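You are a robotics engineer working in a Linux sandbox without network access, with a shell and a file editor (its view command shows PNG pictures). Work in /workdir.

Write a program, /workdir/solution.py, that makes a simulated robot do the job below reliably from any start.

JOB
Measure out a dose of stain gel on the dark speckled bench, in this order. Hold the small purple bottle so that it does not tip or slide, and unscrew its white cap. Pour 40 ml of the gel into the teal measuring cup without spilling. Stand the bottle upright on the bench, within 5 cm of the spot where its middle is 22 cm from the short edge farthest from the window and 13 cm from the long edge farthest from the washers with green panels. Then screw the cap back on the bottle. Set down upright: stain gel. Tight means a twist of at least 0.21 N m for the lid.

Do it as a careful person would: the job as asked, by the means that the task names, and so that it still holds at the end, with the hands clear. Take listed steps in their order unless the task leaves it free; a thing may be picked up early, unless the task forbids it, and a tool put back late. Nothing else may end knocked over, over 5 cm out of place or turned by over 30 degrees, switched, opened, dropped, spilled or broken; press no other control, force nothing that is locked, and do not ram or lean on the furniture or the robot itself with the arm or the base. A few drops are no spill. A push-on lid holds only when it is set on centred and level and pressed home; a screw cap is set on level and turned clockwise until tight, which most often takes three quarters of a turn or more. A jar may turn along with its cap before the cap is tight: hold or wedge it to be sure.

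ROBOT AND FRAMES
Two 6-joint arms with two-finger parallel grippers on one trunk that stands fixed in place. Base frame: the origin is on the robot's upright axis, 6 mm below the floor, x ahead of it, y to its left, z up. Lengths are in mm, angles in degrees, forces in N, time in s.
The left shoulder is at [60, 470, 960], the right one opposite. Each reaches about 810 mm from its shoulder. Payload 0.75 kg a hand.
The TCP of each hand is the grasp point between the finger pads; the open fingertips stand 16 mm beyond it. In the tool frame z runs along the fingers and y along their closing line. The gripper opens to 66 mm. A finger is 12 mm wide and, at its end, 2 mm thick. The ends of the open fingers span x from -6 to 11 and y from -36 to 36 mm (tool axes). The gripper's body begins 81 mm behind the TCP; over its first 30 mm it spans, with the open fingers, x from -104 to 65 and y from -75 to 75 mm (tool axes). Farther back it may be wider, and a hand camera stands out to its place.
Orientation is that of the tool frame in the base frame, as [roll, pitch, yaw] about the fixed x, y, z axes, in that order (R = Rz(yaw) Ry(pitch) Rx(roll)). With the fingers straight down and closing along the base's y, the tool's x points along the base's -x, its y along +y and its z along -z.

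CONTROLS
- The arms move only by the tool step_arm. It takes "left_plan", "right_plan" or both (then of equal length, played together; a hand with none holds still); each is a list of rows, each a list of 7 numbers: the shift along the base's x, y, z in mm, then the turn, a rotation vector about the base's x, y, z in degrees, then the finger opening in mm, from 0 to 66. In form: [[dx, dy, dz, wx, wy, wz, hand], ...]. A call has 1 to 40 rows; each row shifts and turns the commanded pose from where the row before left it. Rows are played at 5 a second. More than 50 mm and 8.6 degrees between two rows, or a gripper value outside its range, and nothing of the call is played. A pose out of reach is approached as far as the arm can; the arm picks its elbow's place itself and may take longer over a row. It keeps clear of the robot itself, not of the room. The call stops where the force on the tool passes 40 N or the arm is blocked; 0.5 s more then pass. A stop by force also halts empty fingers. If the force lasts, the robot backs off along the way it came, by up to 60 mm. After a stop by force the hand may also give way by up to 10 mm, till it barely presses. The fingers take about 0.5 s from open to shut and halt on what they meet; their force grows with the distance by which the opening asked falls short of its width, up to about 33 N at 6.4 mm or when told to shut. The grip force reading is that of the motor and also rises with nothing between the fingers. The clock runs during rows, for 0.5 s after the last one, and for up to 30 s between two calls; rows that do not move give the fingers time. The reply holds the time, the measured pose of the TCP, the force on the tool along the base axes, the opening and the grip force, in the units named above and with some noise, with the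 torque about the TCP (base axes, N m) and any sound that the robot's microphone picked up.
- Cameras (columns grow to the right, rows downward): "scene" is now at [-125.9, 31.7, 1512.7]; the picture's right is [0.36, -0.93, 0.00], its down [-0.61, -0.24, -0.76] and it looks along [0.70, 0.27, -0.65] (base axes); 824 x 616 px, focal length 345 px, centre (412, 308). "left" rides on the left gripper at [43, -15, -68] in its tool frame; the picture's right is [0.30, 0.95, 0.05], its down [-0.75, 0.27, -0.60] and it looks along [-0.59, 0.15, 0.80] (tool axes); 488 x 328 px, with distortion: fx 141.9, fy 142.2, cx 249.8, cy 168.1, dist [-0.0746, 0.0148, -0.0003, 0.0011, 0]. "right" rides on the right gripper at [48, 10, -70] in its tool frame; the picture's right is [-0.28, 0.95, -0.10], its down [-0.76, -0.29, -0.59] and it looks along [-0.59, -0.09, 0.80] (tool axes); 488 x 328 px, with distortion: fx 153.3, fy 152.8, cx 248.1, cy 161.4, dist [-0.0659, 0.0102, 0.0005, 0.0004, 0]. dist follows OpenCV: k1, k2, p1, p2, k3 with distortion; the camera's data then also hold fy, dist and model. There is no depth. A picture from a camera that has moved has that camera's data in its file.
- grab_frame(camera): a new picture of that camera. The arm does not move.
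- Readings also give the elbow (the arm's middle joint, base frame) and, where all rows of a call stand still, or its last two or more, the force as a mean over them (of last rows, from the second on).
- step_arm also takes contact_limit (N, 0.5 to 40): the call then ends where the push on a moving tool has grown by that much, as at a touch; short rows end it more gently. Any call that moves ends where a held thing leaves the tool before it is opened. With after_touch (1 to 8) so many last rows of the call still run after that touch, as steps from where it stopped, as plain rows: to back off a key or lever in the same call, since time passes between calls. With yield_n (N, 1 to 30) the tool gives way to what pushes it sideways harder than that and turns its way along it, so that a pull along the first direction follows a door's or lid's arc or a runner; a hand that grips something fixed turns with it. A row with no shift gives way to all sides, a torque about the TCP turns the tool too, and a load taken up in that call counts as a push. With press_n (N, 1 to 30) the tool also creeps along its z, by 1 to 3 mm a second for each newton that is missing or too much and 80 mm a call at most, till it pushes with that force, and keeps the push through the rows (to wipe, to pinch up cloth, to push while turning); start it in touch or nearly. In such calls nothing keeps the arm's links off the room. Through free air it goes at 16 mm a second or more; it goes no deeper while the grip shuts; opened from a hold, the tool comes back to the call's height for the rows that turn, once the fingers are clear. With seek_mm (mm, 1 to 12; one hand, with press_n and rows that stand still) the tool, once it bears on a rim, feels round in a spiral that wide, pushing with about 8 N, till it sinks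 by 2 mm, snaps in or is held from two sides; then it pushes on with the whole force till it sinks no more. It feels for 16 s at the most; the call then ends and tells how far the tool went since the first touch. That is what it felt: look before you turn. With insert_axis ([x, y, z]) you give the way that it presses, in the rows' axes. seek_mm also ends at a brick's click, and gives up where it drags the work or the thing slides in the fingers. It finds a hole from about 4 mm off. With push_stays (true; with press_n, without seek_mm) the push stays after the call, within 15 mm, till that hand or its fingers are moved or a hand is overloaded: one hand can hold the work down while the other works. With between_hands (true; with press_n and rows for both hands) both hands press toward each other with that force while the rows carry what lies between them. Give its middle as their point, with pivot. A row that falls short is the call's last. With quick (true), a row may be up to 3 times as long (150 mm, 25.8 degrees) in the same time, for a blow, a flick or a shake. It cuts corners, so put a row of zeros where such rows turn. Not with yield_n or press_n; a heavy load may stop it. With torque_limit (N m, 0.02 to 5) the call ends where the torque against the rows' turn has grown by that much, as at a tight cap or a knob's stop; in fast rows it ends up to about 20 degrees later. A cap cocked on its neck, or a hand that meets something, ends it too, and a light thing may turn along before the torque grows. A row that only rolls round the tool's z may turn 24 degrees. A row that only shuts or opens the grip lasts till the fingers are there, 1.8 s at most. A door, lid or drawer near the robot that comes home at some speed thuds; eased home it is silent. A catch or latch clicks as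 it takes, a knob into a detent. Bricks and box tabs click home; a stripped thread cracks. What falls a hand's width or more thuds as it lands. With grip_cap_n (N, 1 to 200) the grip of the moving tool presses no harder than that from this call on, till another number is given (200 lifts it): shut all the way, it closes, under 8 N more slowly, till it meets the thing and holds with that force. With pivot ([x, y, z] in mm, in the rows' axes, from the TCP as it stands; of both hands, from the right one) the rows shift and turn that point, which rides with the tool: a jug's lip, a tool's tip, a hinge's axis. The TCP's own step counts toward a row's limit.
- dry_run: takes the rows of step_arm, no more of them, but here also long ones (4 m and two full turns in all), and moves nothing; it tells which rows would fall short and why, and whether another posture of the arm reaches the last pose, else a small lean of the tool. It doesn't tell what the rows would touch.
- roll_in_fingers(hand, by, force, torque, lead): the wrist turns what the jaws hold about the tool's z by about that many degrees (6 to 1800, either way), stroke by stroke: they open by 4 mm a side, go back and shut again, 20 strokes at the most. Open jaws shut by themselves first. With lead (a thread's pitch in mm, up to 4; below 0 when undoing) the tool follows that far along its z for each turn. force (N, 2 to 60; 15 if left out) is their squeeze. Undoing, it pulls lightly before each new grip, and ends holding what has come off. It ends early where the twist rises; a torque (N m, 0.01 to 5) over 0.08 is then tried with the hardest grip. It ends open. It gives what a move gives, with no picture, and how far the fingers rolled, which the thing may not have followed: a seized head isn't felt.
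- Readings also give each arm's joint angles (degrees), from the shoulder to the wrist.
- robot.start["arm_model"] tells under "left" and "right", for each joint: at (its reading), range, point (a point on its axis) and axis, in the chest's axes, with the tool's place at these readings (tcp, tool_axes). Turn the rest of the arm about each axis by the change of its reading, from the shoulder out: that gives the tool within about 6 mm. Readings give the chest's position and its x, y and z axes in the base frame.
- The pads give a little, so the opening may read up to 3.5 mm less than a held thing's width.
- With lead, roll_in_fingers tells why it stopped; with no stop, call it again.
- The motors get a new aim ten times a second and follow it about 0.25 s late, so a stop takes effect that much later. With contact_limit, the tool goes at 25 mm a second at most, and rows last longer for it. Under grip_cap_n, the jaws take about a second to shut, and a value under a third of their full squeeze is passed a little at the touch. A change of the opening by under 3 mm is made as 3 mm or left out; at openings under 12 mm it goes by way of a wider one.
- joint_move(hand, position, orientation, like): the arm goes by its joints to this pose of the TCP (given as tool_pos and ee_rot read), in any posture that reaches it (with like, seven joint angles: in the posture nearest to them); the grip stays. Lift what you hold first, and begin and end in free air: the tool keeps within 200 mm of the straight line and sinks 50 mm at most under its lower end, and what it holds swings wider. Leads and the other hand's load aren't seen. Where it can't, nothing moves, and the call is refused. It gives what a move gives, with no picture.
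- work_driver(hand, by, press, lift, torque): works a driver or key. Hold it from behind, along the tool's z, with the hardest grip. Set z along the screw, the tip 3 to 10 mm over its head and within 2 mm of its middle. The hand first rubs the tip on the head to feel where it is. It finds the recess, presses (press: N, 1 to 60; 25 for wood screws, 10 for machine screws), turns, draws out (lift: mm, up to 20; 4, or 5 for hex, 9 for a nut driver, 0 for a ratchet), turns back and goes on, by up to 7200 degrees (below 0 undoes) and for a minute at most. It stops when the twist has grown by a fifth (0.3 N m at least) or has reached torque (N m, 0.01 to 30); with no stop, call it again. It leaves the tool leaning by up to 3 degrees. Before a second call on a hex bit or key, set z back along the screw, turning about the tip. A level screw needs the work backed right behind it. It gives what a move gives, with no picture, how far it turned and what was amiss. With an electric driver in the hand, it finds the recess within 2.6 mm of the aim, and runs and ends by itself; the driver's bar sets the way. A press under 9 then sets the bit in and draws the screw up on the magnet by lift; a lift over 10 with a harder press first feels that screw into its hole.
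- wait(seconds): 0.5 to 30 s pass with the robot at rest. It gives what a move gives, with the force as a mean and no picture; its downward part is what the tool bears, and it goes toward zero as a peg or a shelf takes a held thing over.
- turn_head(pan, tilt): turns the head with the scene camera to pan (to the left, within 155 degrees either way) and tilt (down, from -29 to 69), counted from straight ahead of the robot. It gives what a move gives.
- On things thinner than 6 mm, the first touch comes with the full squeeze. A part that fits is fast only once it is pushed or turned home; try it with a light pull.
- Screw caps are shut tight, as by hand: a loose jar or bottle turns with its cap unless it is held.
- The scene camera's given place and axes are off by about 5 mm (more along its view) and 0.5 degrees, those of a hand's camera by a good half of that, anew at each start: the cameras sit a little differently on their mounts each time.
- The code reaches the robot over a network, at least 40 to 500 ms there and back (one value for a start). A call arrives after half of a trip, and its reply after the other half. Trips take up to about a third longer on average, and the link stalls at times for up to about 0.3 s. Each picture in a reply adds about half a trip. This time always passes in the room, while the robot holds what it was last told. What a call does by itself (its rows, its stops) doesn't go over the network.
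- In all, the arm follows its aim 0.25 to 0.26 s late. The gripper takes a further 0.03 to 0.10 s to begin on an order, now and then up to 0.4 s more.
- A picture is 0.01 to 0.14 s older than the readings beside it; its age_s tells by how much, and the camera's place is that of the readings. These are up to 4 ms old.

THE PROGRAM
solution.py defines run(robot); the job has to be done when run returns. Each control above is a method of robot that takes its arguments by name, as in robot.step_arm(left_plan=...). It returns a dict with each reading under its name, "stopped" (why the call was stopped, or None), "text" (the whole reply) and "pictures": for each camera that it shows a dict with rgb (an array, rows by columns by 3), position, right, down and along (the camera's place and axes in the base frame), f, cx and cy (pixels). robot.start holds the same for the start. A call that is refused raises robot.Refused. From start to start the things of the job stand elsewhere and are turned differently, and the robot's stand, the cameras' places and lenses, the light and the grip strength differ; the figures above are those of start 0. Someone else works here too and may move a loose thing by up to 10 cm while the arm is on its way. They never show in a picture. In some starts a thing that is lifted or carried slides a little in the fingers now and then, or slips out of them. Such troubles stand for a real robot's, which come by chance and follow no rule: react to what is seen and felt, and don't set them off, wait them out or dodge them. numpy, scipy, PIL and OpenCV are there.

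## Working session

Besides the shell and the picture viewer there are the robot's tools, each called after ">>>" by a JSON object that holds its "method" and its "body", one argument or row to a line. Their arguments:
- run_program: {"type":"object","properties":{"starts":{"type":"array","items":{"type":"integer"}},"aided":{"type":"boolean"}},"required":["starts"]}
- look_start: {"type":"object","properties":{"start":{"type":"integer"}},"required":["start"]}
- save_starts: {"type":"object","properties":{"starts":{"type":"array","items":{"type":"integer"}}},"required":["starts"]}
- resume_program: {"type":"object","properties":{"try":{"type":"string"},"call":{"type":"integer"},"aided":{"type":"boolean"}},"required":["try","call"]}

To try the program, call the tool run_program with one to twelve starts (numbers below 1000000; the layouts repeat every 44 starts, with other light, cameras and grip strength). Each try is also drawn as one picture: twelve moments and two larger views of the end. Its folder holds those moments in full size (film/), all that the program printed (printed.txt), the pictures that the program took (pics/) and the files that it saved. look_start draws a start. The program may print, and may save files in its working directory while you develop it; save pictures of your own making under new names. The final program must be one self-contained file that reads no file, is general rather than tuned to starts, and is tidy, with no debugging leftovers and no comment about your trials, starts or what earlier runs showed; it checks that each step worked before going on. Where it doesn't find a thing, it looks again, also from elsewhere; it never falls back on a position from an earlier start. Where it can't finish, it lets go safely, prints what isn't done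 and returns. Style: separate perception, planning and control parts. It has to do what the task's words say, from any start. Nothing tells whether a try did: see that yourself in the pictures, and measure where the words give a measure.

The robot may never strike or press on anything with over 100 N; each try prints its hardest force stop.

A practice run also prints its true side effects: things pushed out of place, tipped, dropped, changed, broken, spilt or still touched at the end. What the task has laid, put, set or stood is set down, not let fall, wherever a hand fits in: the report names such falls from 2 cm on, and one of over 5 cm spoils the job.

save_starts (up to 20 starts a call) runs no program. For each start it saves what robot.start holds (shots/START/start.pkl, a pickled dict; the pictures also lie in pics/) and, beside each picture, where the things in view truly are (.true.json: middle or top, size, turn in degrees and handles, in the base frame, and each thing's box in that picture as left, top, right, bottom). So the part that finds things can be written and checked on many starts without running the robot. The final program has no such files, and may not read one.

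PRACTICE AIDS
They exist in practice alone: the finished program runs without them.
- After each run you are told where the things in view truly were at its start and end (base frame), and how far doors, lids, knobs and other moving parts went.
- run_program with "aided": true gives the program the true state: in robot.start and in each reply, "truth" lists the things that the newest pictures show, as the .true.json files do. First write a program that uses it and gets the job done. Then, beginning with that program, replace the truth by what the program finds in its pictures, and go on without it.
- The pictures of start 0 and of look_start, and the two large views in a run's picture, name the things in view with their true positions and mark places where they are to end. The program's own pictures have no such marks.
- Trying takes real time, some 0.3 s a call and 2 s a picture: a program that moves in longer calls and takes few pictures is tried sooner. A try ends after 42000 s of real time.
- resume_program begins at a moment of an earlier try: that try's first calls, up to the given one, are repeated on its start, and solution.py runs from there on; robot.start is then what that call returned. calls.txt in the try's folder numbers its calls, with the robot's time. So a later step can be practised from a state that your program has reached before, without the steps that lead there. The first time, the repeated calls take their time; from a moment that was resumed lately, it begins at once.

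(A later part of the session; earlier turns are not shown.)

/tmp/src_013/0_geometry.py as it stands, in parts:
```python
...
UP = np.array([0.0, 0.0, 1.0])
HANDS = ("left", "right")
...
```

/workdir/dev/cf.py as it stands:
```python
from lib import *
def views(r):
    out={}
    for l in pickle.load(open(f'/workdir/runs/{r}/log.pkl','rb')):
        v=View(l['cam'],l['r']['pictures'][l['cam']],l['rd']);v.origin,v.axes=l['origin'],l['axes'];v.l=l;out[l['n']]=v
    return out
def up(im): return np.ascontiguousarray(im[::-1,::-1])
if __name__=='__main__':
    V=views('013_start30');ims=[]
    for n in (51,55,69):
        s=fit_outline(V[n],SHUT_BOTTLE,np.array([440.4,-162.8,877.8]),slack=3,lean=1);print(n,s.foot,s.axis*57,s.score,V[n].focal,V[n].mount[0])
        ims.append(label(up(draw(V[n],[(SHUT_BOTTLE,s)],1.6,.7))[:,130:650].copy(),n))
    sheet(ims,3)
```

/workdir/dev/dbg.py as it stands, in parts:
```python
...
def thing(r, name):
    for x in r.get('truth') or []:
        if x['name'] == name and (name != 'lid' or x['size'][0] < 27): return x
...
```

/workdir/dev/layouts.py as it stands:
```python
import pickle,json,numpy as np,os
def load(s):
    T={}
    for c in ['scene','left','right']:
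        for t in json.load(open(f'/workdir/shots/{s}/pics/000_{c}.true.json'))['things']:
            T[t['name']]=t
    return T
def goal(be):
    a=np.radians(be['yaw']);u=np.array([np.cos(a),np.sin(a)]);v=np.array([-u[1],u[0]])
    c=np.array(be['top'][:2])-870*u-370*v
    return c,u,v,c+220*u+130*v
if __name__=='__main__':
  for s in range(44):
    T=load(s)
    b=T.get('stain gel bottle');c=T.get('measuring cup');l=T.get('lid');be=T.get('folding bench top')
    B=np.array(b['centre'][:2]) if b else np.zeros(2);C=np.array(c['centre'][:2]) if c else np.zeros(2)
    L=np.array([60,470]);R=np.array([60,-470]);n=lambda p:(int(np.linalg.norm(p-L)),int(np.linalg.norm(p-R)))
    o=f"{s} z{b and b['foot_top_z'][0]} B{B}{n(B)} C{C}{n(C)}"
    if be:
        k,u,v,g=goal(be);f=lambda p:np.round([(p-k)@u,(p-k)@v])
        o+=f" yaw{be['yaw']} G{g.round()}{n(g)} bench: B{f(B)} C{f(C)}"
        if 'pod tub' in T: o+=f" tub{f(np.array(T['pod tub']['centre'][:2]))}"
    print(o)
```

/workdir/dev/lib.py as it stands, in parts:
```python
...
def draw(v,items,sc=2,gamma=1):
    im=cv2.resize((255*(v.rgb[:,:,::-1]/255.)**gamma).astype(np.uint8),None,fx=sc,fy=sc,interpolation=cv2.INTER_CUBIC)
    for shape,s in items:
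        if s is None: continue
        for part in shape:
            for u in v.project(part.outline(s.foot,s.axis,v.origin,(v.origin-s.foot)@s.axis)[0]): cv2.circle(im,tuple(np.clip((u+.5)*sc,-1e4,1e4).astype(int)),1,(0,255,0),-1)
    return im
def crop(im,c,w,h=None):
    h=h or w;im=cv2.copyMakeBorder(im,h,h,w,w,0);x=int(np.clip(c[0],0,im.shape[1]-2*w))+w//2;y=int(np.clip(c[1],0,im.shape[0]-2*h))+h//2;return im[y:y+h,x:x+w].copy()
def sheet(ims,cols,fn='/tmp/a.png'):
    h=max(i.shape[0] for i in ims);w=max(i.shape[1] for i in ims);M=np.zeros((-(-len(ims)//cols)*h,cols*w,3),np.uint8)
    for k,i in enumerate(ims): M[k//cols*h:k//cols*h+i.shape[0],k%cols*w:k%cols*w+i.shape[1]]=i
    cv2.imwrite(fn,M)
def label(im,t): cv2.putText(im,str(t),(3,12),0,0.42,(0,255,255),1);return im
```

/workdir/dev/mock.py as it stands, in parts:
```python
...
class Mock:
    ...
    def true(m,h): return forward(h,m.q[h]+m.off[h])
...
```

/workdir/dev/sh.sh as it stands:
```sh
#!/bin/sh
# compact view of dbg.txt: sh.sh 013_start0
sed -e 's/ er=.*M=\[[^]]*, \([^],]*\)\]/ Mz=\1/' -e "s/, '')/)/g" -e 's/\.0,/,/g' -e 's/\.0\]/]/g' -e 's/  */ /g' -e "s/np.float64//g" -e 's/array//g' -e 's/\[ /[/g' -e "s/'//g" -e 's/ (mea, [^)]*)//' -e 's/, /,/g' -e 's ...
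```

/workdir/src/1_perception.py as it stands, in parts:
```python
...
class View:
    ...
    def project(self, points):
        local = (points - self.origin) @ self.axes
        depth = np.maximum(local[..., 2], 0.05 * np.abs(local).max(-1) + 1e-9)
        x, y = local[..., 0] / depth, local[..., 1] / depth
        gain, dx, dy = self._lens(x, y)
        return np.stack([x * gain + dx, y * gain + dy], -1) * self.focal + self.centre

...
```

>>> {"method": "run_program", "body": {
  "starts": [0,4,30,13,11,39,41,23,2,16],
  "aided": true
}}

```text
start 0: the program ran to its end; ended at 462 s after 264 calls; force stops 0; side effects: none; picture: runs/014_start0/film.png
truly, at the start (base frame, mm): stain gel bottle middle [497.0, -44.0, 950.0], turned 31.0 degrees; measuring cup middle [635.0, -12.0, 923.0], turned -123.0 degrees; folding bench top top [1213.0, 114.0, 886.0], turned -4.0 degrees; lid middle [497.0, -44.0, 1006.0], turned 31.0 degrees; yellow cleaning cloth middle [442.0, 165.0, 887.0], its own corners [[515.0, 57.0, 888.0], [534.0, 253.0, 887.0], [376.0, 270.0, 887.0], [357.0, 74.0, 887.0]], 100% lying open; dolly peg middle [421.0, 321.0, 897.0], turned -9.0 degrees; dolly peg middle [425.0, 347.0, 897.0], turned -9.0 degrees; dolly peg middle [429.0, 373.0, 897.0], turned -9.0 degrees; detergent pod middle [598.0, 166.0, 899.0], turned -30.0 degrees; dolly peg middle [524.0, 305.0, 897.0], turned 171.0 degrees; dolly peg middle [433.0, 398.0, 897.0], turned -9.0 degrees; peg tray middle [481.0, 365.0, 903.0], turned -9.0 degrees; dolly peg middle [528.0, 331.0, 897.0], turned 171.0 degrees
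truly, at the end (base frame, mm): stain gel bottle middle [512.0, -117.0, 950.0], turned 22.0 degrees; measuring cup middle [635.0, -12.0, 923.0], turned -123.0 degrees; folding bench top top [1213.0, 114.0, 886.0], turned -4.0 degrees; spray bottle trigger middle [649.0, 482.0, 1111.0], turned to -0.0 degrees (shut 0.0, open 20.0); spray bottle middle [678.0, 460.0, 1021.0], turned -38.0 degrees; dolly peg middle [437.0, 424.0, 897.0], turned -9.0 degrees; dolly peg middle [433.0, 398.0, 897.0], turned -9.0 degrees; dolly peg middle [540.0, 408.0, 897.0], turned 171.0 degrees; dolly peg middle [429.0, 373.0, 897.0], turned -9.0 degrees; dolly peg middle [536.0, 382.0, 897.0], turned 171.0 degrees; peg tray middle [481.0, 365.0, 903.0], turned -9.0 degrees; dolly peg middle [532.0, 356.0, 897.0], turned 171.0 degrees; dolly peg middle [425.0, 347.0, 897.0], turned -9.0 degrees; dolly peg middle [528.0, 331.0, 897.0], turned 171.0 degrees; dolly peg middle [421.0, 321.0, 897.0], turned -9.0 degrees; lid middle [764.0, 308.0, 1076.0], turned 20.0 degrees
truly, parts that move: spray bottle trigger turns from 0 (shut) to 20 (open) degrees: -0 at the start, -0 to -0 on the way, -0 at the end
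Not done: pouring 40 ml (the cup holds 44 ml).
The cup holds about 44 ml.

start 4: the program ran to its end; ended at 359 s after 209 calls; force stops 0; side effects: stain bottle tipped; spilled 22 ml or g; something was spilt; picture: runs/014_start4/film.png
truly, at the start (base frame, mm): stain gel bottle middle [388.0, 132.0, 953.0], turned -178.0 degrees; measuring cup middle [694.0, 114.0, 927.0], turned -116.0 degrees; folding bench top top [1143.0, 360.0, 889.0], turned 1.0 degrees; lid middle [388.0, 132.0, 1010.0], turned -167.0 degrees; yellow cleaning cloth middle [371.0, 348.0, 890.0], its own corners [[452.0, 247.0, 891.0], [455.0, 443.0, 890.0], [296.0, 448.0, 890.0], [293.0, 251.0, 890.0]], 100% lying open; detergent pod middle [527.0, 360.0, 903.0], turned 47.0 degrees; detergent pod middle [564.0, 324.0, 903.0], turned 51.0 degrees; detergent pod middle [564.0, 400.0, 903.0], turned 48.0 degrees; pod tub middle [578.0, 383.0, 912.0], turned 50.0 degrees; dolly peg middle [387.0, 524.0, 900.0], turned 28.0 degrees; detergent pod middle [597.0, 360.0, 903.0], turned 54.0 degrees; dolly peg middle [375.0, 546.0, 900.0], turned 28.0 degrees
truly, at the end (base frame, mm): stain gel bottle middle [640.0, 47.0, 939.0], turned -143.0 degrees; measuring cup middle [696.0, 116.0, 927.0], turned -116.0 degrees; lid middle [698.0, 521.0, 1080.0], turned -4.0 degrees; pod tub middle [578.0, 383.0, 912.0], turned 50.0 degrees; peg tray middle [409.0, 594.0, 907.0], turned 28.0 degrees; detergent pod middle [597.0, 360.0, 903.0], turned 54.0 degrees; detergent pod middle [564.0, 324.0, 903.0], turned 51.0 degrees; lid middle [794.0, 539.0, 1080.0], turned 1.0 degrees; dolly peg middle [350.0, 592.0, 900.0], turned 28.0 degrees; dolly peg middle [338.0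, 615.0, 900.0], turned 28.0 degrees; opened softener bottle middle [794.0, 539.0, 988.0], turned 1.0 degrees
truly, parts that move: spray bottle trigger turns from 0 (shut) to 20 (open) degrees: -0 at the start, -0 to -0 on the way, -0 at the end; blank card drawer slides from 0 (shut) to 300 (open) mm: 54.7 at the start, 54.7 to 54.7 on the way, 54.7 at the end
Not done: pouring 40 ml (the bottle isn't to be seen standing on the bench).
Not done: standing the bottle on its spot (the bottle isn't to be seen standing on the bench).
Not done: screwing the cap on (the bottle isn't to be seen standing on the bench).
Not done: leaving bottle and cup in place (the bottle isn't to be seen standing on the bench).
The cup holds about 0 ml.

start 30: the program ran to its end; ended at 781 s after 426 calls; force stops 0; side effects: none; picture: runs/014_start30/film.png
truly, at the start (base frame, mm): stain gel bottle middle [447.0, -158.0, 940.0], turned -52.0 degrees; measuring cup middle [732.0, -192.0, 914.0], turned 121.0 degrees; folding bench top top [1235.0, 74.0, 876.0], turned -4.0 degrees; lid middle [447.0, -158.0, 996.0], turned -52.0 degrees; dolly peg middle [467.0, 397.0, 887.0], turned -7.0 degrees; dolly peg middle [463.0, 371.0, 887.0], turned -7.0 degrees; dolly peg middle [460.0, 345.0, 887.0], turned -7.0 degrees; dolly peg middle [457.0, 320.0, 887.0], turned -7.0 degrees; dolly peg middle [454.0, 294.0, 887.0], turned -7.0 degrees; peg tray middle [512.0, 339.0, 893.0], turned -7.0 degrees; dolly peg middle [571.0, 384.0, 887.0], turned 173.0 degrees; spray bottle trigger middle [695.0, 409.0, 1101.0], turned to -0.0 degrees (shut 0.0, open 20.0); dolly peg middle [567.0, 358.0, 887.0], turned 173.0 degrees; dolly peg middle [564.0, 332.0,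 887.0], turned 173.0 degrees; dolly peg middle [561.0, 307.0, 887.0], turned 173.0 degrees; dolly peg middle [558.0, 281.0, 887.0], turned 173.0 degrees
truly, at the end (base frame, mm): stain gel bottle middle [531.0, -148.0, 940.0], turned -101.0 degrees; measuring cup middle [732.0, -192.0, 914.0], turned 121.0 degrees; folding bench top top [1235.0, 74.0, 876.0], turned -4.0 degrees; spray bottle trigger middle [695.0, 409.0, 1101.0], turned to -0.0 degrees (shut 0.0, open 20.0); dolly peg middle [467.0, 397.0, 887.0], turned -7.0 degrees; dolly peg middle [463.0, 371.0, 887.0], turned -7.0 degrees; dolly peg middle [460.0, 345.0, 887.0], turned -7.0 degrees; spray bottle middle [721.0, 436.0, 1011.0], turned 46.0 degrees; dolly peg middle [571.0, 384.0, 887.0], turned 173.0 degrees; peg tray middle [512.0, 339.0, 893.0], turned -7.0 degrees; dolly peg middle [457.0, 320.0, 887.0], turned -7.0 degrees; dolly peg middle [567.0, 358.0, 887.0], turned 173.0 degrees; dolly peg middle [564.0, 332.0, 887.0], turned 173.0 degrees; dolly peg middle [454.0, 294.0, 887.0], turned -7.0 degrees; dolly peg middle [561.0, 307.0, 887.0], turned 173.0 degrees; lid middle [534.0, -150.0, 1006.0], turned -66.0 degrees
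truly, parts that move: spray bottle trigger turns from 0 (shut) to 20 (open) degrees: -0 at the start, -0 to -0 on the way, -0 at the end; blank card drawer slides from 0 (shut) to 300 (open) mm: 51.1 at the start, 51.1 to 51.1 on the way, 51.1 at the end
Not done: unscrewing the cap (the cap doesn't come off).
Not done: pouring 40 ml (the bottle isn't open).
Not done: screwing the cap on (the cap wasn't taken off).
The cup holds about 0 ml.

start 13: the program ran to its end; ended at 472 s after 346 calls; force stops 0; side effects: none; picture: runs/014_start13/film.png
truly, at the start (base frame, mm): stain gel bottle middle [523.0, -114.0, 935.0], turned 164.0 degrees; measuring cup middle [510.0, -202.0, 908.0], turned -99.0 degrees; folding bench top top [1213.0, 143.0, 871.0], turned -1.0 degrees; lid middle [523.0, -114.0, 992.0], turned -120.0 degrees; dolly peg middle [414.0, 474.0, 882.0], turned 1.0 degrees; dolly peg middle [414.0, 500.0, 882.0], turned 1.0 degrees; dolly peg middle [415.0, 448.0, 882.0], turned 1.0 degrees; dolly peg middle [415.0, 422.0, 882.0], turned 1.0 degrees; dolly peg middle [416.0, 396.0, 882.0], turned 1.0 degrees; peg tray middle [467.0, 449.0, 888.0], turned 1.0 degrees; dolly peg middle [519.0, 476.0, 882.0], turned -179.0 degrees; dolly peg middle [519.0, 502.0, 882.0], turned -179.0 degrees; dolly peg middle [520.0, 450.0, 882.0], turned -179.0 degrees; spray bottle trigger middle [654.0, 501.0, 1096.0], turned to -0.0 degrees (shut 0.0, open 20.0); dolly peg middle [520.0, 424.0, 882.0], turned -179.0 degrees; dolly peg middle [521.0, 398.0, 882.0], turned -179.0 degrees
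truly, at the end (base frame, mm): stain gel bottle middle [508.0, -90.0, 935.0], turned 105.0 degrees; measuring cup middle [510.0, -202.0, 908.0], turned -99.0 degrees; folding bench top top [1213.0, 143.0, 871.0], turned -1.0 degrees; spray bottle trigger middle [654.0, 501.0, 1096.0], turned to -0.0 degrees (shut 0.0, open 20.0); spray bottle middle [682.0, 478.0, 1006.0], turned -39.0 degrees; peg tray middle [467.0, 449.0, 888.0], turned 1.0 degrees; dolly peg middle [519.0, 476.0, 882.0], turned -179.0 degrees; dolly peg middle [520.0, 450.0, 882.0], turned -179.0 degrees; dolly peg middle [519.0, 502.0, 882.0], turned -179.0 degrees; dolly peg middle [414.0, 474.0, 882.0], turned 1.0 degrees; dolly peg middle [415.0, 448.0, 882.0], turned 1.0 degrees; dolly peg middle [414.0, 500.0, 882.0], turned 1.0 degrees; dolly peg middle [520.0, 424.0, 882.0], turned -179.0 degrees; dolly peg middle [415.0, 422.0, 882.0], turned 1.0 degrees; dolly peg middle [521.0, 398.0, 882.0], turned -179.0 degrees; dolly peg middle [416.0, 396.0, 882.0], turned 1.0 degrees
truly, parts that move: spray bottle trigger turns from 0 (shut) to 20 (open) degrees: -0 at the start, -0 to -0 on the way, -0 at the end
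Not done: pouring 40 ml (the cup holds 46 ml).
The cup holds about 46 ml.

start 11: the program ran to its end; ended at 486 s after 254 calls; force stops 0; side effects: none; picture: runs/014_start11/film.png
truly, at the start (base frame, mm): stain gel bottle middle [456.0, -539.0, 943.0], turned -11.0 degrees; measuring cup middle [425.0, -678.0, 917.0], turned -81.0 degrees; lid middle [456.0, -539.0, 1001.0], turned 63.0 degrees
truly, at the end (base frame, mm): stain gel bottle middle [467.0, -407.0, 943.0], turned 33.0 degrees; measuring cup middle [425.0, -678.0, 917.0], turned -81.0 degrees; folding bench top top [703.0, -1129.0, 879.0], turned -94.0 degrees; lid middle [460.0, -415.0, 1016.0], turned 48.0 degrees; detergent pod middle [666.0, -565.0, 893.0], turned -67.0 degrees; detergent pod middle [703.0, -505.0, 893.0], turned -74.0 degrees; pod tub middle [695.0, -560.0, 902.0], turned -71.0 degrees; detergent pod middle [717.0, -557.0, 893.0], turned -73.0 degrees; detergent pod middle [689.0, -618.0, 893.0], turned -69.0 degrees; detergent pod middle [739.0, -602.0, 893.0], turned -68.0 degrees; yellow cleaning cloth middle [755.0, -358.0, 880.0], its own corners [[647.0, -431.0, 881.0], [842.0, -450.0, 880.0], [860.0, -292.0, 880.0], [664.0, -273.0, 880.0]], 100% lying open
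truly, parts that move: blank card drawer slides from 0 (shut) to 300 (open) mm: 36.7 at the start, 36.7 to 36.7 on the way, 36.7 at the end
Not done: unscrewing the cap (the cap isn't in the fingers).
Not done: pouring 40 ml (the bottle isn't open).
Not done: screwing the cap on (the cap wasn't taken off).
The cup holds about 0 ml.

start 39: the program ran to its end; ended at 353 s after 241 calls; force stops 0; side effects: stain bottle/cap on the floor; picture: runs/014_start39/film.png
truly, at the start (base frame, mm): stain gel bottle middle [490.0, -487.0, 942.0], turned -178.0 degrees; measuring cup middle [403.0, -690.0, 916.0], turned -161.0 degrees; lid middle [490.0, -487.0, 999.0], turned -178.0 degrees
truly, at the end (base frame, mm): stain gel bottle middle [427.0, -320.0, 942.0], turned -150.0 degrees; measuring cup middle [403.0, -690.0, 916.0], turned -161.0 degrees; folding bench top top [693.0, -1144.0, 879.0], turned -84.0 degrees; detergent pod middle [603.0, -576.0, 892.0], turned -72.0 degrees; detergent pod middle [644.0, -519.0, 892.0], turned -79.0 degrees; yellow cleaning cloth middle [610.0, -376.0, 879.0], its own corners [[516.0, -466.0, 880.0], [712.0, -451.0, 880.0], [702.0, -292.0, 879.0], [506.0, -308.0, 879.0]], 100% lying open; pod tub middle [632.0, -574.0, 901.0], turned -76.0 degrees; detergent pod middle [654.0, -572.0, 892.0], turned -78.0 degrees; detergent pod middle [621.0, -631.0, 892.0], turned -73.0 degrees; detergent pod middle [672.0, -619.0, 892.0], turned -72.0 degrees; lid middle [816.0, -676.0, 1069.0], turned -49.0 degrees
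truly, parts that move: blank card drawer slides from 0 (shut) to 300 (open) mm: 0 at the start, 0 to 0 on the way, 0 at the end
Not done: screwing the cap on (the fingers missed the cap or lost the bottle).
Not done: leaving bottle and cup in place (the bottle stands too far from its spot).
The cup holds about 43 ml.

start 41: the program ran to its end; ended at 645 s after 404 calls; force stops 0; side effects: none; picture: runs/014_start41/film.png
truly, at the start (base frame, mm): stain gel bottle middle [437.0, -447.0, 942.0], turned -141.0 degrees; measuring cup middle [336.0, -649.0, 916.0], turned -41.0 degrees; folding bench top top [635.0, -1107.0, 878.0], turned -93.0 degrees; lid middle [437.0, -447.0, 999.0], turned -141.0 degrees
truly, at the end (base frame, mm): stain gel bottle middle [380.0, -416.0, 942.0], turned -127.0 degrees; measuring cup middle [336.0, -649.0, 916.0], turned -41.0 degrees; folding bench top top [635.0, -1107.0, 878.0], turned -93.0 degrees; lid middle [380.0, -416.0, 999.0], turned -30.0 degrees; detergent pod middle [566.0, -588.0, 892.0], turned -128.0 degrees; detergent pod middle [633.0, -504.0, 892.0], turned -129.0 degrees; pod tub middle [618.0, -563.0, 901.0], turned -130.0 degrees; detergent pod middle [633.0, -580.0, 892.0], turned -132.0 degrees; detergent pod middle [605.0, -622.0, 892.0], turned -127.0 degrees; detergent pod middle [670.0, -541.0, 892.0], turned -133.0 degrees; yellow cleaning cloth middle [675.0, -336.0, 879.0], its own corners [[567.0, -410.0, 880.0], [764.0, -426.0, 880.0], [779.0, -268.0, 879.0], [583.0, -252.0, 879.0]], 100% lying open; lid middle [805.0, -664.0, 1069.0], turned -62.0 degrees
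truly, parts that move: blank card drawer slides from 0 (shut) to 300 (open) mm: 0 at the start, 0 to 0 on the way, 0 at the end
The cup holds about 40 ml.

start 23: the program ran to its end; ended at 580 s after 370 calls; force stops 0; side effects: none; picture: runs/014_start23/film.png
truly, at the start (base frame, mm): stain gel bottle middle [463.0, -158.0, 945.0], turned -98.0 degrees; measuring cup middle [596.0, -488.0, 919.0], turned -7.0 degrees; folding bench top top [1137.0, -535.0, 881.0], turned -42.0 degrees; lid middle [463.0, -158.0, 1002.0], turned -39.0 degrees
truly, at the end (base frame, mm): stain gel bottle middle [449.0, -278.0, 945.0], turned -136.0 degrees; measuring cup middle [596.0, -488.0, 919.0], turned -7.0 degrees; folding bench top top [1137.0, -535.0, 881.0], turned -42.0 degrees; lid middle [449.0, -278.0, 1002.0], turned 107.0 degrees
truly, parts that move: blank card drawer slides from 0 (shut) to 300 (open) mm: 0 at the start, 0 to 0 on the way, 0 at the end
The cup holds about 39 ml.

start 2: the program ran to its end; ended at 537 s after 279 calls; force stops 0; side effects: none; picture: runs/014_start2/film.png
truly, at the start (base frame, mm): stain gel bottle middle [568.0, 116.0, 951.0], turned 12.0 degrees; measuring cup middle [626.0, -49.0, 925.0], turned -50.0 degrees; folding bench top top [1177.0, -226.0, 887.0], turned -41.0 degrees
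truly, at the end (base frame, mm): stain gel bottle middle [486.0, 19.0, 951.0], turned -7.0 degrees; measuring cup middle [626.0, -49.0, 925.0], turned -50.0 degrees; folding bench top top [1177.0, -226.0, 887.0], turned -41.0 degrees; yellow cleaning cloth middle [600.0, 288.0, 888.0], its own corners [[591.0, 158.0, 889.0], [726.0, 301.0, 888.0], [612.0, 411.0, 888.0], [477.0, 268.0, 888.0]], 100% lying open; dolly peg middle [722.0, 453.0, 898.0], turned -51.0 degrees; dolly peg middle [742.0, 470.0, 898.0], turned -51.0 degrees; dolly peg middle [762.0, 486.0, 898.0], turned -51.0 degrees; dolly peg middle [782.0, 503.0, 898.0], turned -51.0 degrees; peg tray middle [775.0, 429.0, 904.0], turned -51.0 degrees
truly, parts that move: blank card drawer slides from 0 (shut) to 300 (open) mm: 30.4 at the start, 30.4 to 30.4 on the way, 30.4 at the end
The cup holds about 42 ml.

start 16: the program ran to its end; ended at 38 s after 23 calls; force stops 0; side effects: none; picture: runs/014_start16/film.png
truly, at the start (base frame, mm): stain gel bottle middle [574.0, 41.0, 942.0], turned 92.0 degrees; measuring cup middle [667.0, 78.0, 916.0], turned -157.0 degrees; folding bench top top [1192.0, 296.0, 878.0], turned 6.0 degrees; yellow cleaning cloth middle [423.0, 219.0, 879.0], its own corners [[512.0, 124.0, 880.0], [499.0, 321.0, 880.0], [340.0, 312.0, 879.0], [354.0, 116.0, 879.0]], 100% lying open; lid middle [574.0, 41.0, 999.0], turned 92.0 degrees; dolly peg middle [365.0, 393.0, 889.0], turned 4.0 degrees; detergent pod middle [565.0, 223.0, 892.0], turned 24.0 degrees; dolly peg middle [364.0, 419.0, 889.0], turned 4.0 degrees; detergent pod middle [585.0, 175.0, 892.0], turned 28.0 degrees; dolly peg middle [362.0, 445.0, 889.0], turned 4.0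 degrees; dolly peg middle [470.0, 400.0, 889.0], turned -176.0 degrees
truly, at the end (base frame, mm): stain gel bottle middle [574.0, 41.0, 942.0], turned 92.0 degrees; measuring cup middle [667.0, 78.0, 916.0], turned -157.0 degrees; folding bench top top [1192.0, 296.0, 878.0], turned 6.0 degrees; spray bottle middle [625.0, 562.0, 1013.0], turned -26.0 degrees; lid middle [731.0, 405.0, 1069.0], turned 21.0 degrees; peg tray middle [414.0, 449.0, 896.0], turned 4.0 degrees; dolly peg middle [360.0, 471.0, 889.0], turned 4.0 degrees; dolly peg middle [362.0, 445.0, 889.0], turned 4.0 degrees; dolly peg middle [358.0, 497.0, 889.0], turned 4.0 degrees; dolly peg middle [364.0, 419.0, 889.0], turned 4.0 degrees; dolly peg middle [365.0, 393.0, 889.0], turned 4.0 degrees; opened detergent bottle middle [731.0, 405.0, 977.0], turned 21.0 degrees; lid middle [833.0, 441.0, 1069.0], turned -49.0 degrees; detergent pod middle [565.0, 223.0, 892.0], turned 24.0 degrees; detergent pod middle [614.0, 245.0, 892.0], turned 25.0 degrees; detergent pod middle [656.0, 273.0, 892.0], turned 31.0 degrees
truly, parts that move: spray bottle trigger turns from 0 (shut) to 20 (open) degrees: -0 at the start, -0 to -0 on the way, -0 at the end
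Not done: unscrewing the cap (the window isn't to be seen).
Not done: pouring 40 ml (the bottle isn't open).
Not done: standing the bottle on its spot (the bottle wasn't found).
Not done: screwing the cap on (the cap wasn't taken off).
The cup holds about 0 ml.
```

```bash
cd /workdir; f(){ sh dev/sh.sh $1 | sed -e 's/ q=.*//' -e 's/\([0-9][0-9][0-9]\)\.[0-9]/\1/g' ; }; f 014_start4 | sed -n '/> open_bottle/,/> withdraw/p' | cut -c1-120 | tail -24; echo; f 014_start11 | grep -B14 -A3 -m1 "cap_lifts True" | cut -c1-110
```

```text
> find_upright S([698 112 880] [0 -0.2] 0.55) 
> has_changed False 
 #132 step5 l p=[649 51.9 1003] e=[2.1 0.7 0.3] Mz=0.19 w=17.2
> next_tilt 85.84 
 #133 step20 l p=[649 52.4 1000] e=[2.3 1.2 -2.8] Mz=-0.17 w=17.2
 #134 step6 l p=[649 52.7 1000] e=[2.4 1.5 -2.9] Mz=0.19 w=17.2
> tip_to None T1424
 #135 step4 l p=[649 51.7 1034 ] e=[-0.2 -1 -16.3] Mz=-0.24 w=17.2
> pour_portion None T1487
> plan_peek (0.75 [652 114 1090] R(h-15 p16)) 
 #136 step27 l p=[652 114 1097] e=[0.6 0.2 6.8] Mz=-0.32 w=17.2
 #137 look left (sta,[646,76,1079],-68,68) (lid,[470,-474,1208],138,6)
> track S([643 52.9 1073] [10.9 51.6] 0.14) 
> find_upright S([692 110 892] [0 -0.2] 0.47) 
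> see_cup S([692 110 892] [0 -0.2] 0.47) 
> gel_level 3.00 
> read_dose [692 110 892] 
 #138 step27 l p=[649 53.2 1059] e=[-0.3 1.6 12.4] Mz=-0.21 w=16.0
 #139 step2 l p=[649 54.2 1058] e=[-0 2.6 11.9] Mz=-0.16 w=66.0
 #140 step6 l p=[613 91.5 1065] e=[2.6 -1 -3.3] Mz=0.24 w=66.0
 #141 step3 l p=[611 94.1 1111] e=[0.6 1.6 -1.9] Mz=-0.26 w=66.0
 #142 step1 l p=[609 93.6 1109] e=[-1.3 1 5.7] Mz=0.17 w=66.0
 #143 step15 l p=[477 469 1200] e=[1.1 -0.5 4.2] Mz=-0.03 w=66.0
> withdraw None T1981

> stroke 63.87 
 #208 step2 l p=[438 12 1048] e=[0.5 -0.1 -5.7] Mz=-0.24 w=19.0
 #209 step2 l p=[439 11.9 1049 ] e=[0.9 -0.1 -11 ] Mz=-0.17 w=19.0
 #210 step2 l p=[439 12 1049] e=[1.1 -0.1 -16.5] Mz=-0.03 w=19.0
 #211 step4 l p=[439 12.2 1048] e=[0.9 0.2 0.7] Mz=-0.34 w=19.0
> cap_lifts False 
 #212 step1 l p=[438 12.4 1048] e=[-0.5 0.2 -0.5] Mz=-0.25 w=19.0
 #213 step2 l p=[445 18.6 1048] e=[6.5 6.4 -0.1] Mz=-0.06 w=46.0
 #214 step14 l p=[446 19.7 1052] e=[0.5 1.5 3.8] Mz=0.27 w=46.0
 #215 step1 l p=[447 19.5 1049] e=[0.8 1.3 0.4] Mz=-0.2 w=46.0
 #216 step2 l p=[447 19.2 1049] e=[1.4 1 0.4] Mz=0.05 w=18.6
 #217 step14 l p=[447 17.2 1051] e=[1.1 -1.1 1.9] Mz=0.08 w=0.0
> stroke 38.73 
 #218 step2 l p=[446 18.1 1063] e=[-0.6 0.9 5.4] Mz=-0.03 w=0.0
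> cap_lifts True 
 #219 step8 l p=[447 18.3 1099 ] e=[-0.5 1.1 6.1] Mz=-0.05 w=0.0
 #220 step4 l p=[412 67.6 1117] e=[-0.6 -0.2 10.4] Mz=0.16 w=0.0
 #221 step6 l p=[379 116 1136] e=[-2 2.8 9 ] Mz=0.08 w=0.0
```

```bash
cd /workdir && cat > dev/wd.py <<'EOF'
from lib import *
# widths over time (changes only) and truth of the bottle at looks
for r in sys.argv[1:]:
    M=pickle.load(open(f'/workdir/runs/{r}/mov.pkl','rb'));print(r)
    for h in HANDS:
        last=66;o=[]
        for m in M:
            w=m['r'][h+'_grip_width']
            if w<44 and (abs(w-last)>.6): o.append(f"{m['n']}:{w:.0f}")
            if w>=44 or abs(w-last)>.6: last=w
        print(' ',h[0],*o,'g',max(m['r'][h+'_grasp_force'] for m in M))
EOF
cd dev; python wd.py 014_start{4,11,39,30,0,2}; python - <<'EOF'
from cf import *
ims=[]
for r,lo,hi,cam in (('014_start4',118,138,'left'),):
    for n,v in views(r).items():
        if lo<=n<=hi and v.name==cam: ims.append(label(cv2.resize(up(draw(v,[],1,.7)),None,fx=.62,fy=.62,interpolation=cv2.INTER_AREA),f"{n} w{v.l['rd'][cam+'_grip_width']}"))
sheet(ims[-5:],5)
EOF
```

```text
014_start4
  l 58:40 111:41 114:42 116:18 138:16 g 33.6
  r 69:22 74:22 80:22 85:22 90:22 96:22 190:21 g 33.6
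014_start11
  l 78:24 84:24 89:24 94:24 99:24 104:29 105:21 114:27 115:20 117:19 124:27 125:20 130:19 134:27 135:20 144:27 145:20 154:27 155:20 158:19 164:27 165:20 174:26 175:19 184:26 185:22 186:21 187:15 194:19 195:17 206:19 216:19 217:0 g 33.7
  r 58:41 64:40 160:40 185:39 187:38 g 33.5
014_start39
  l 75:22 81:22 86:22 91:22 96:22 101:22 212:16 g 33.6
  r 57:41 166:40 g 33.8
014_start30
  l 73:22 79:22 85:22 90:22 95:21 100:21 105:21 110:21 115:21 120:21 126:21 136:21 137:20 148:22 149:20 151:19 159:21 160:18 169:19 170:17 179:19 180:17 190:19 191:16 200:19 201:16 213:19 214:17 223:18 224:17 233:19 234:16 246:19 247:17 259:19 260:17 272:20 273:17 283:19 284:17 293:19 294:17 303:19 304:17 312:19 313:17 323:19 324:17 333:20 334:17 344:19 345:17 356:20 357:18 367:19 368:17 378:19 379:17 388:20 389:18 g 34.0
  r 58:42 170:43 180:43 184:43 200:42 201:43 209:42 g 33.9
014_start0
  l 70:23 76:22 81:22 86:23 91:22 96:22 204:23 212:23 218:23 223:23 228:23 233:23 238:23 247:23 248:22 g 33.8
  r 57:40 108:40 168:40 g 33.7
014_start2
  l 45:41 105:21 110:21 115:21 121:21 126:21 131:22 241:22 246:22 251:22 256:22 262:22 263:20 g 33.8
  r 95:40 143:40 211:40 g 33.5
```

View /tmp/a.png

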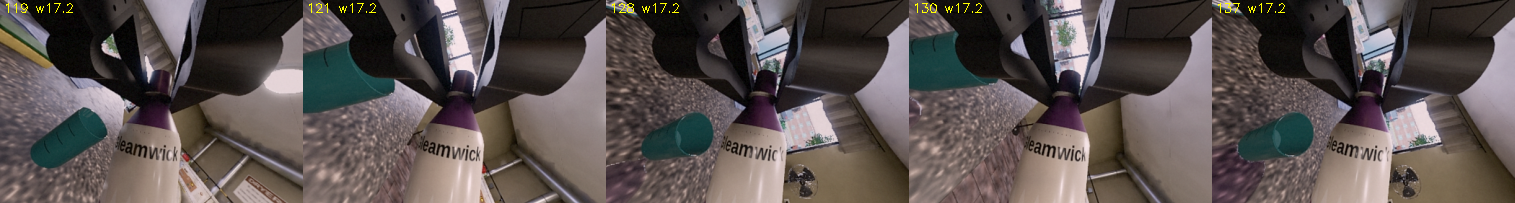

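```bash
cd /workdir && cat > dev/rg.sh <<'EOF'
#!/bin/sh
# rg.sh RUN from to : very compact log range
sh /workdir/dev/sh.sh $1 | sed -n "/#$2 /,/#$3 /p" | sed -e 's/ q=.*//' -e 's/\([0-9][0-9]\)\.[0-9]\([] ]\)/\1\2/g' -e 's/step//' -e 's/Mz=//' -e 's/p=//' -e 's/ None T.*//' | cut -c1-110 | paste - - 
EOF
sh dev/rg.sh 014_start4 110 117; echo; sh dev/rg.sh 014_start30 66 74; sh dev/rg.sh 014_start30 126 138; echo;  sh dev/rg.sh 014_start11 72 79;  sh dev/rg.sh 014_start11 99 106
```

```text
 #110 look left (sta,[388,136,953],-177,0) (lid,[470,-473,1208],138,6)	> find_upright S([387 134 891] [0.2 -0.4] 0.39) 
 #111 2 l [387 134 953] e=[0.3 0 -0.2] 0.37 w=40.8	 #112 look left (sta,[388,136,953],-177,0) (lid,[470,-473,1208],138,6)
> track S([386 134 891] [0.2 -0.2] 0.38) 	> close_on_bottle True 
> hold_bottle	 #113 look scene (sta,[388,136,953],-177,0) (lid,[470,-473,1208],138,6)
> find_upright S([682 111 893] [-0 0.1] 0.93) 	> has_changed False 
 #114 4 l [386 136 979] e=[-0.5 1.1 -2 ] -0.25 w=41.6	 #115 look left (sta,[388,135,953],179,0) (lid,[470,-474,1208],138,6)
> track S([386 134 910 ] [-0.3 -0.3] 0.18) 	 #116 6 l [386 136 1049] e=[-0.6 0.3 -1.8] -0.29 w=17.6
 #117 look left (sta,[386,140,1003],180,3) (lid,[470,-473,1208],138,6)	

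 #66 1 l [442 -161 996 ] e=[1.4 -0.3 -4.6] 0.28 w=45.9	 #67 1 l [441 -159 1000] e=[0.6 1.1 0.2] -0.01 w=45.9
 #68 look left (sta,[447,-158,940],-52,0) (lid,[447,-158,997],-52,0)	> track S([441 -162 877] [-0.1 -0.1] 0.46) 
> find_upright S([441 -162 877] [-0.1 -0.2] 0.48) 	> find_cap [440 -162 1001] 
 #69 1 l [439 -162 1000] e=[-2 0.9 -1.4] -0.3 w=45.9	 #70 1 l [439 -163 1007] e=[-1.2 -0.9 5.5] -0.25 w=45.9
 #71 1 l [440 -163 1004 ] e=[-0 -0.3 2.2] 0.27 w=45.9	 #72 1 l [440 -162 1002] e=[-0 0.1 0.7] -0.27 w=45.9
 #73 2 l [441 -162 1002] e=[0.5 0.1 0.8] -0.57 w=21.6	 #74 7 l [441 -162 1003] e=[0.7 0.3 0.3] -0.34 w=21.6
 #126 2 l [440 -163 1001] e=[-0.4 -0.5 0.1] 0.25 w=21.3	 #127 8 l [441 -162 1004 ] e=[0.8 0.3 1.9] -0.34 w=21.0
> stroke 35.71 	 #128 2 l [442 -162 1003] e=[0.4 -0.1 -6.2] 0.27 w=21.0
 #129 2 l [441 -162 1004 ] e=[0.2 -0 -12 ] 0.31 w=21.0	 #130 2 l [441 -162 1007] e=[-0.1 0.4 -14] 0.31 w=21.0
 #131 4 l [441 -162 1002] e=[-0.1 0.6 -1.4] -0.33 w=21.0	> cap_lifts False 
 #132 1 l [442 -161 1002] e=[0.4 0.3 -0.5] -0.25 w=21.0	 #133 2 l [442 -161 1002 ] e=[0.7 0.9 -0.6] -0.29 w=46.2
 #134 8 l [440 -161 1000] e=[-0.8 1.4 -1.3] 0.32 w=46.2	 #135 1 l [440 -163 1002] e=[-0.7 -0.2 1.1] -0.24 w=46.2
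 #136 2 l [440 -163 1001] e=[-0.2 -0.3 -0.1] 0.32 w=21.0	 #137 8 l [442 -163 1001] e=[1.8 -0.5 -0.3] -0.87 w=19.9
> stroke 35.09 	 #138 2 l [443 -164 1003] e=[0.9 -0.6 -3.8] 0.33 w=19.9

 #72 look left (sta,[456,12,989],120,1) (lid,[456,13,1046],-166,1)	> track S([457 3.5 930] [-0 -0.2] 0.15) 
> find_upright S([447 16 926] [-0.5 0.4] 0.64) 	 #73 5 l [446 16 1047] e=[0 -0.8 -2.3] -0.32 w=46.0
 #74 look left (sta,[456,12,989],120,1) (lid,[456,13,1046],-166,1)	> track S([447 18 925 ] [-0.4 0.1] 0.45) 
> find_upright S([447 18 925 ] [-0.3 -0.1] 0.45) 	> find_cap [446 18 1049 ] 
 #75 1 l [445 17 1042] e=[-0.7 -0.9 -6.2] -0.12 w=46.0	 #76 1 l [445 19 1045] e=[-0.8 1.3 -3.2] 0.32 w=46.0
 #77 1 l [446 19 1049] e=[0.2 1.4 0.7] -0.37 w=46.0	 #78 2 l [447 18 1051 ] e=[1.3 0.6 2 ] 0.04 w=23.8
 #79 13 l [442 16 1051] e=[-4.2 -1.8 -0 ] -0.34 w=23.8	
 #99 2 l [447 18 1047] e=[0.9 0.3 -1.3] 0.34 w=23.8	 #100 14 l [445 15 1050] e=[-0.8 -2.4 2.1] -0.28 w=23.8
> stroke 64.86 	 #101 1 l [445 15 1051] e=[-0.2 -0.5 1 ] 0.11 w=23.8
 #102 2 l [445 15 1051] e=[-0.1 -0.6 1.2] -0.01 w=45.8	 #103 13 l [446 17 1047] e=[-0.1 -0.4 -1.2] 0.31 w=45.8
 #104 2 l [448 19 1048] e=[2.3 1.1 -0.8] 0.09 w=28.6	 #105 14 l [448 18 1047] e=[2 0.2 -0.9] -0.56 w=20.6
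> stroke 65.07 	 #106 2 l [449 18 1048 ] e=[1.1 -0.3 -5.8] 0.02 w=20.4
```

```bash
cd /workdir && sh dev/rg.sh 014_start39 188 212 | cut -c1-200; cd dev; python - <<'EOF'
from t_plan import *
from cf import *
o=[]
for s in range(44):
    st=pickle.load(open(f'/workdir/shots/{s}/start.pkl','rb'));import json
    T=[t for f in glob.glob(f'/workdir/shots/{s}/pics/*.true.json') for t in (lambda j:j if isinstance(j,list) else j['things'])(json.load(open(f)))];b,c=thing({'truth':T},'stain gel bottle'),thing({'truth':T},'lid')
    if b and c: o.append(int((c['yaw']-b['yaw']+5)%360-5))
print(sorted(o))
ims=[]
for r,cam,k in (('014_start11','right',-2),('014_start30','right',-2),('014_start39','left',-2),('014_start39','left',-1)):
    n,v=[(n,v) for n,v in views(r).items() if v.name==cam][k];c=thing(v.l['r'],'lid');print(r,n,c and (c['centre'],c['tilt']))
    p=v.l['poses'][cam][0]+(50 if cam=='right' else -10)*UP
    ims.append(label(up(crop(draw(v,[],2.2,.7),(v.project(p)+.5)*2.2,230)),f"{r} {n}"))
sheet(ims,4)
EOF
```

```text
 #188 look left (sta,[461,0,989],-112,0) (lid,[462,-3,1072],-123,1)	> cap_offset [0.9 -1.9 8.5] 
 #189 1 l [464 -4.3 1071] e=[-0.1 -1 -4.5] -0.21 w=21.3	 #190 look right (sta,[461,0,989],-112,0) (lid,[461,-2,1065],-123,2)
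 #191 look left (sta,[461,0,989],-112,0) (lid,[461,-2,1065],-123,2)	> cap_offset [-0.4 -0.9 2.2] 
 #192 3 l [463 -3.4 1068] e=[-1.3 -0.2 -2.3] 0.21 w=21.3	 #193 3 l [463 -3.5 1066] e=[-1 -0.3 0.5] 0.23 w=21.3
 #194 3 l [463 -3.5 1063] e=[-1.2 -0.2 3 ] 0.27 w=21.3	 #195 3 l [463 -3.6 1061] e=[-1 -0.3 6 ] 0.21 w=21.3
 #196 3 l [463 -3.1 1059] e=[-1.6 0.1 8.6] 0.19 w=21.3	 #197 3 l [463 -2.8 1055] e=[-1.8 0.4 10] 0.18 w=21.3
> seat_cap	 #198 1 l [463 -2.7 1055] e=[0.2 0.1 -0.2] 0.05 w=21.3
 #199 4 l [458 -3.6 1057] e=[-4.6 -0.9 4.7] 0.32 w=21.3	 #200 1 l [459 -3.6 1057] e=[0.4 -0 -0 ] 0.08 w=21.3
 #201 2 l [458 -3.4 1054] e=[-0.1 0.2 -2.9] -0.24 w=46.3	 #202 1 l [458 -3 1049] e=[-0.5 0.4 -4.6] -0.22 w=46.3
 #203 look left (sta,[461,-1,977],-112,1)	> track S([463 -6.1 910] [1.5 0.9] 0.33) 
> find_upright S([467 -8.8 915] [-0.2 -0.3] 0.31) 	 #204 2 l [463 -4 1035] e=[-3 0.1 0.6] 0.23 w=46.3
 #205 1 l [466 -4.9 1034 ] e=[0 -0.7 -0.7] 0.22 w=46.3	 #206 look left (sta,[461,-1,977],-112,1)
> track S([463 -6.3 913 ] [1.3 0.3] 0.32) 	> find_upright S([500 -59 920 ] [0.7 0.1] 0.29) 
> find_cap [466 -5.5 1037 ] 	 #207 13 l [469 -6.1 1035] e=[3.2 -0.6 -1.1] -0.26 w=46.3
 #208 1 l [467 -7 1034] e=[1.5 -1.5 -2.3] 0.26 w=46.3	 #209 1 l [466 -5.8 1033] e=[0.6 -0.3 -3.7] 0.12 w=46.3
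 #210 1 l [464 -7.4 1037] e=[-1.7 -1.9 0.6] 0.29 w=46.3	 #211 1 l [465 -4.9 1035] e=[-0.6 0.6 -1.2] -0.15 w=46.3
 #212 2 l [466 -4.4 1037] e=[0.4 1.1 0.7] 0.04 w=15.9	
[0, 0, 0, 0, 0, 0, 0, 0, 0, 0, 0, 0, 0, 0, 0, 0, 0, 0, 0, 11, 21, 26, 27, 27, 28, 34, 41, 43, 44, 51, 51, 59, 61, 65, 68, 73, 74, 74, 74, 74, 76, 84, 88]
014_start11 230 ([458.0, -430.0, 1067.0], 1)
014_start30 407 ([538.0, -145.0, 1039.0], 4)
014_start39 203 None
014_start39 206 None
```

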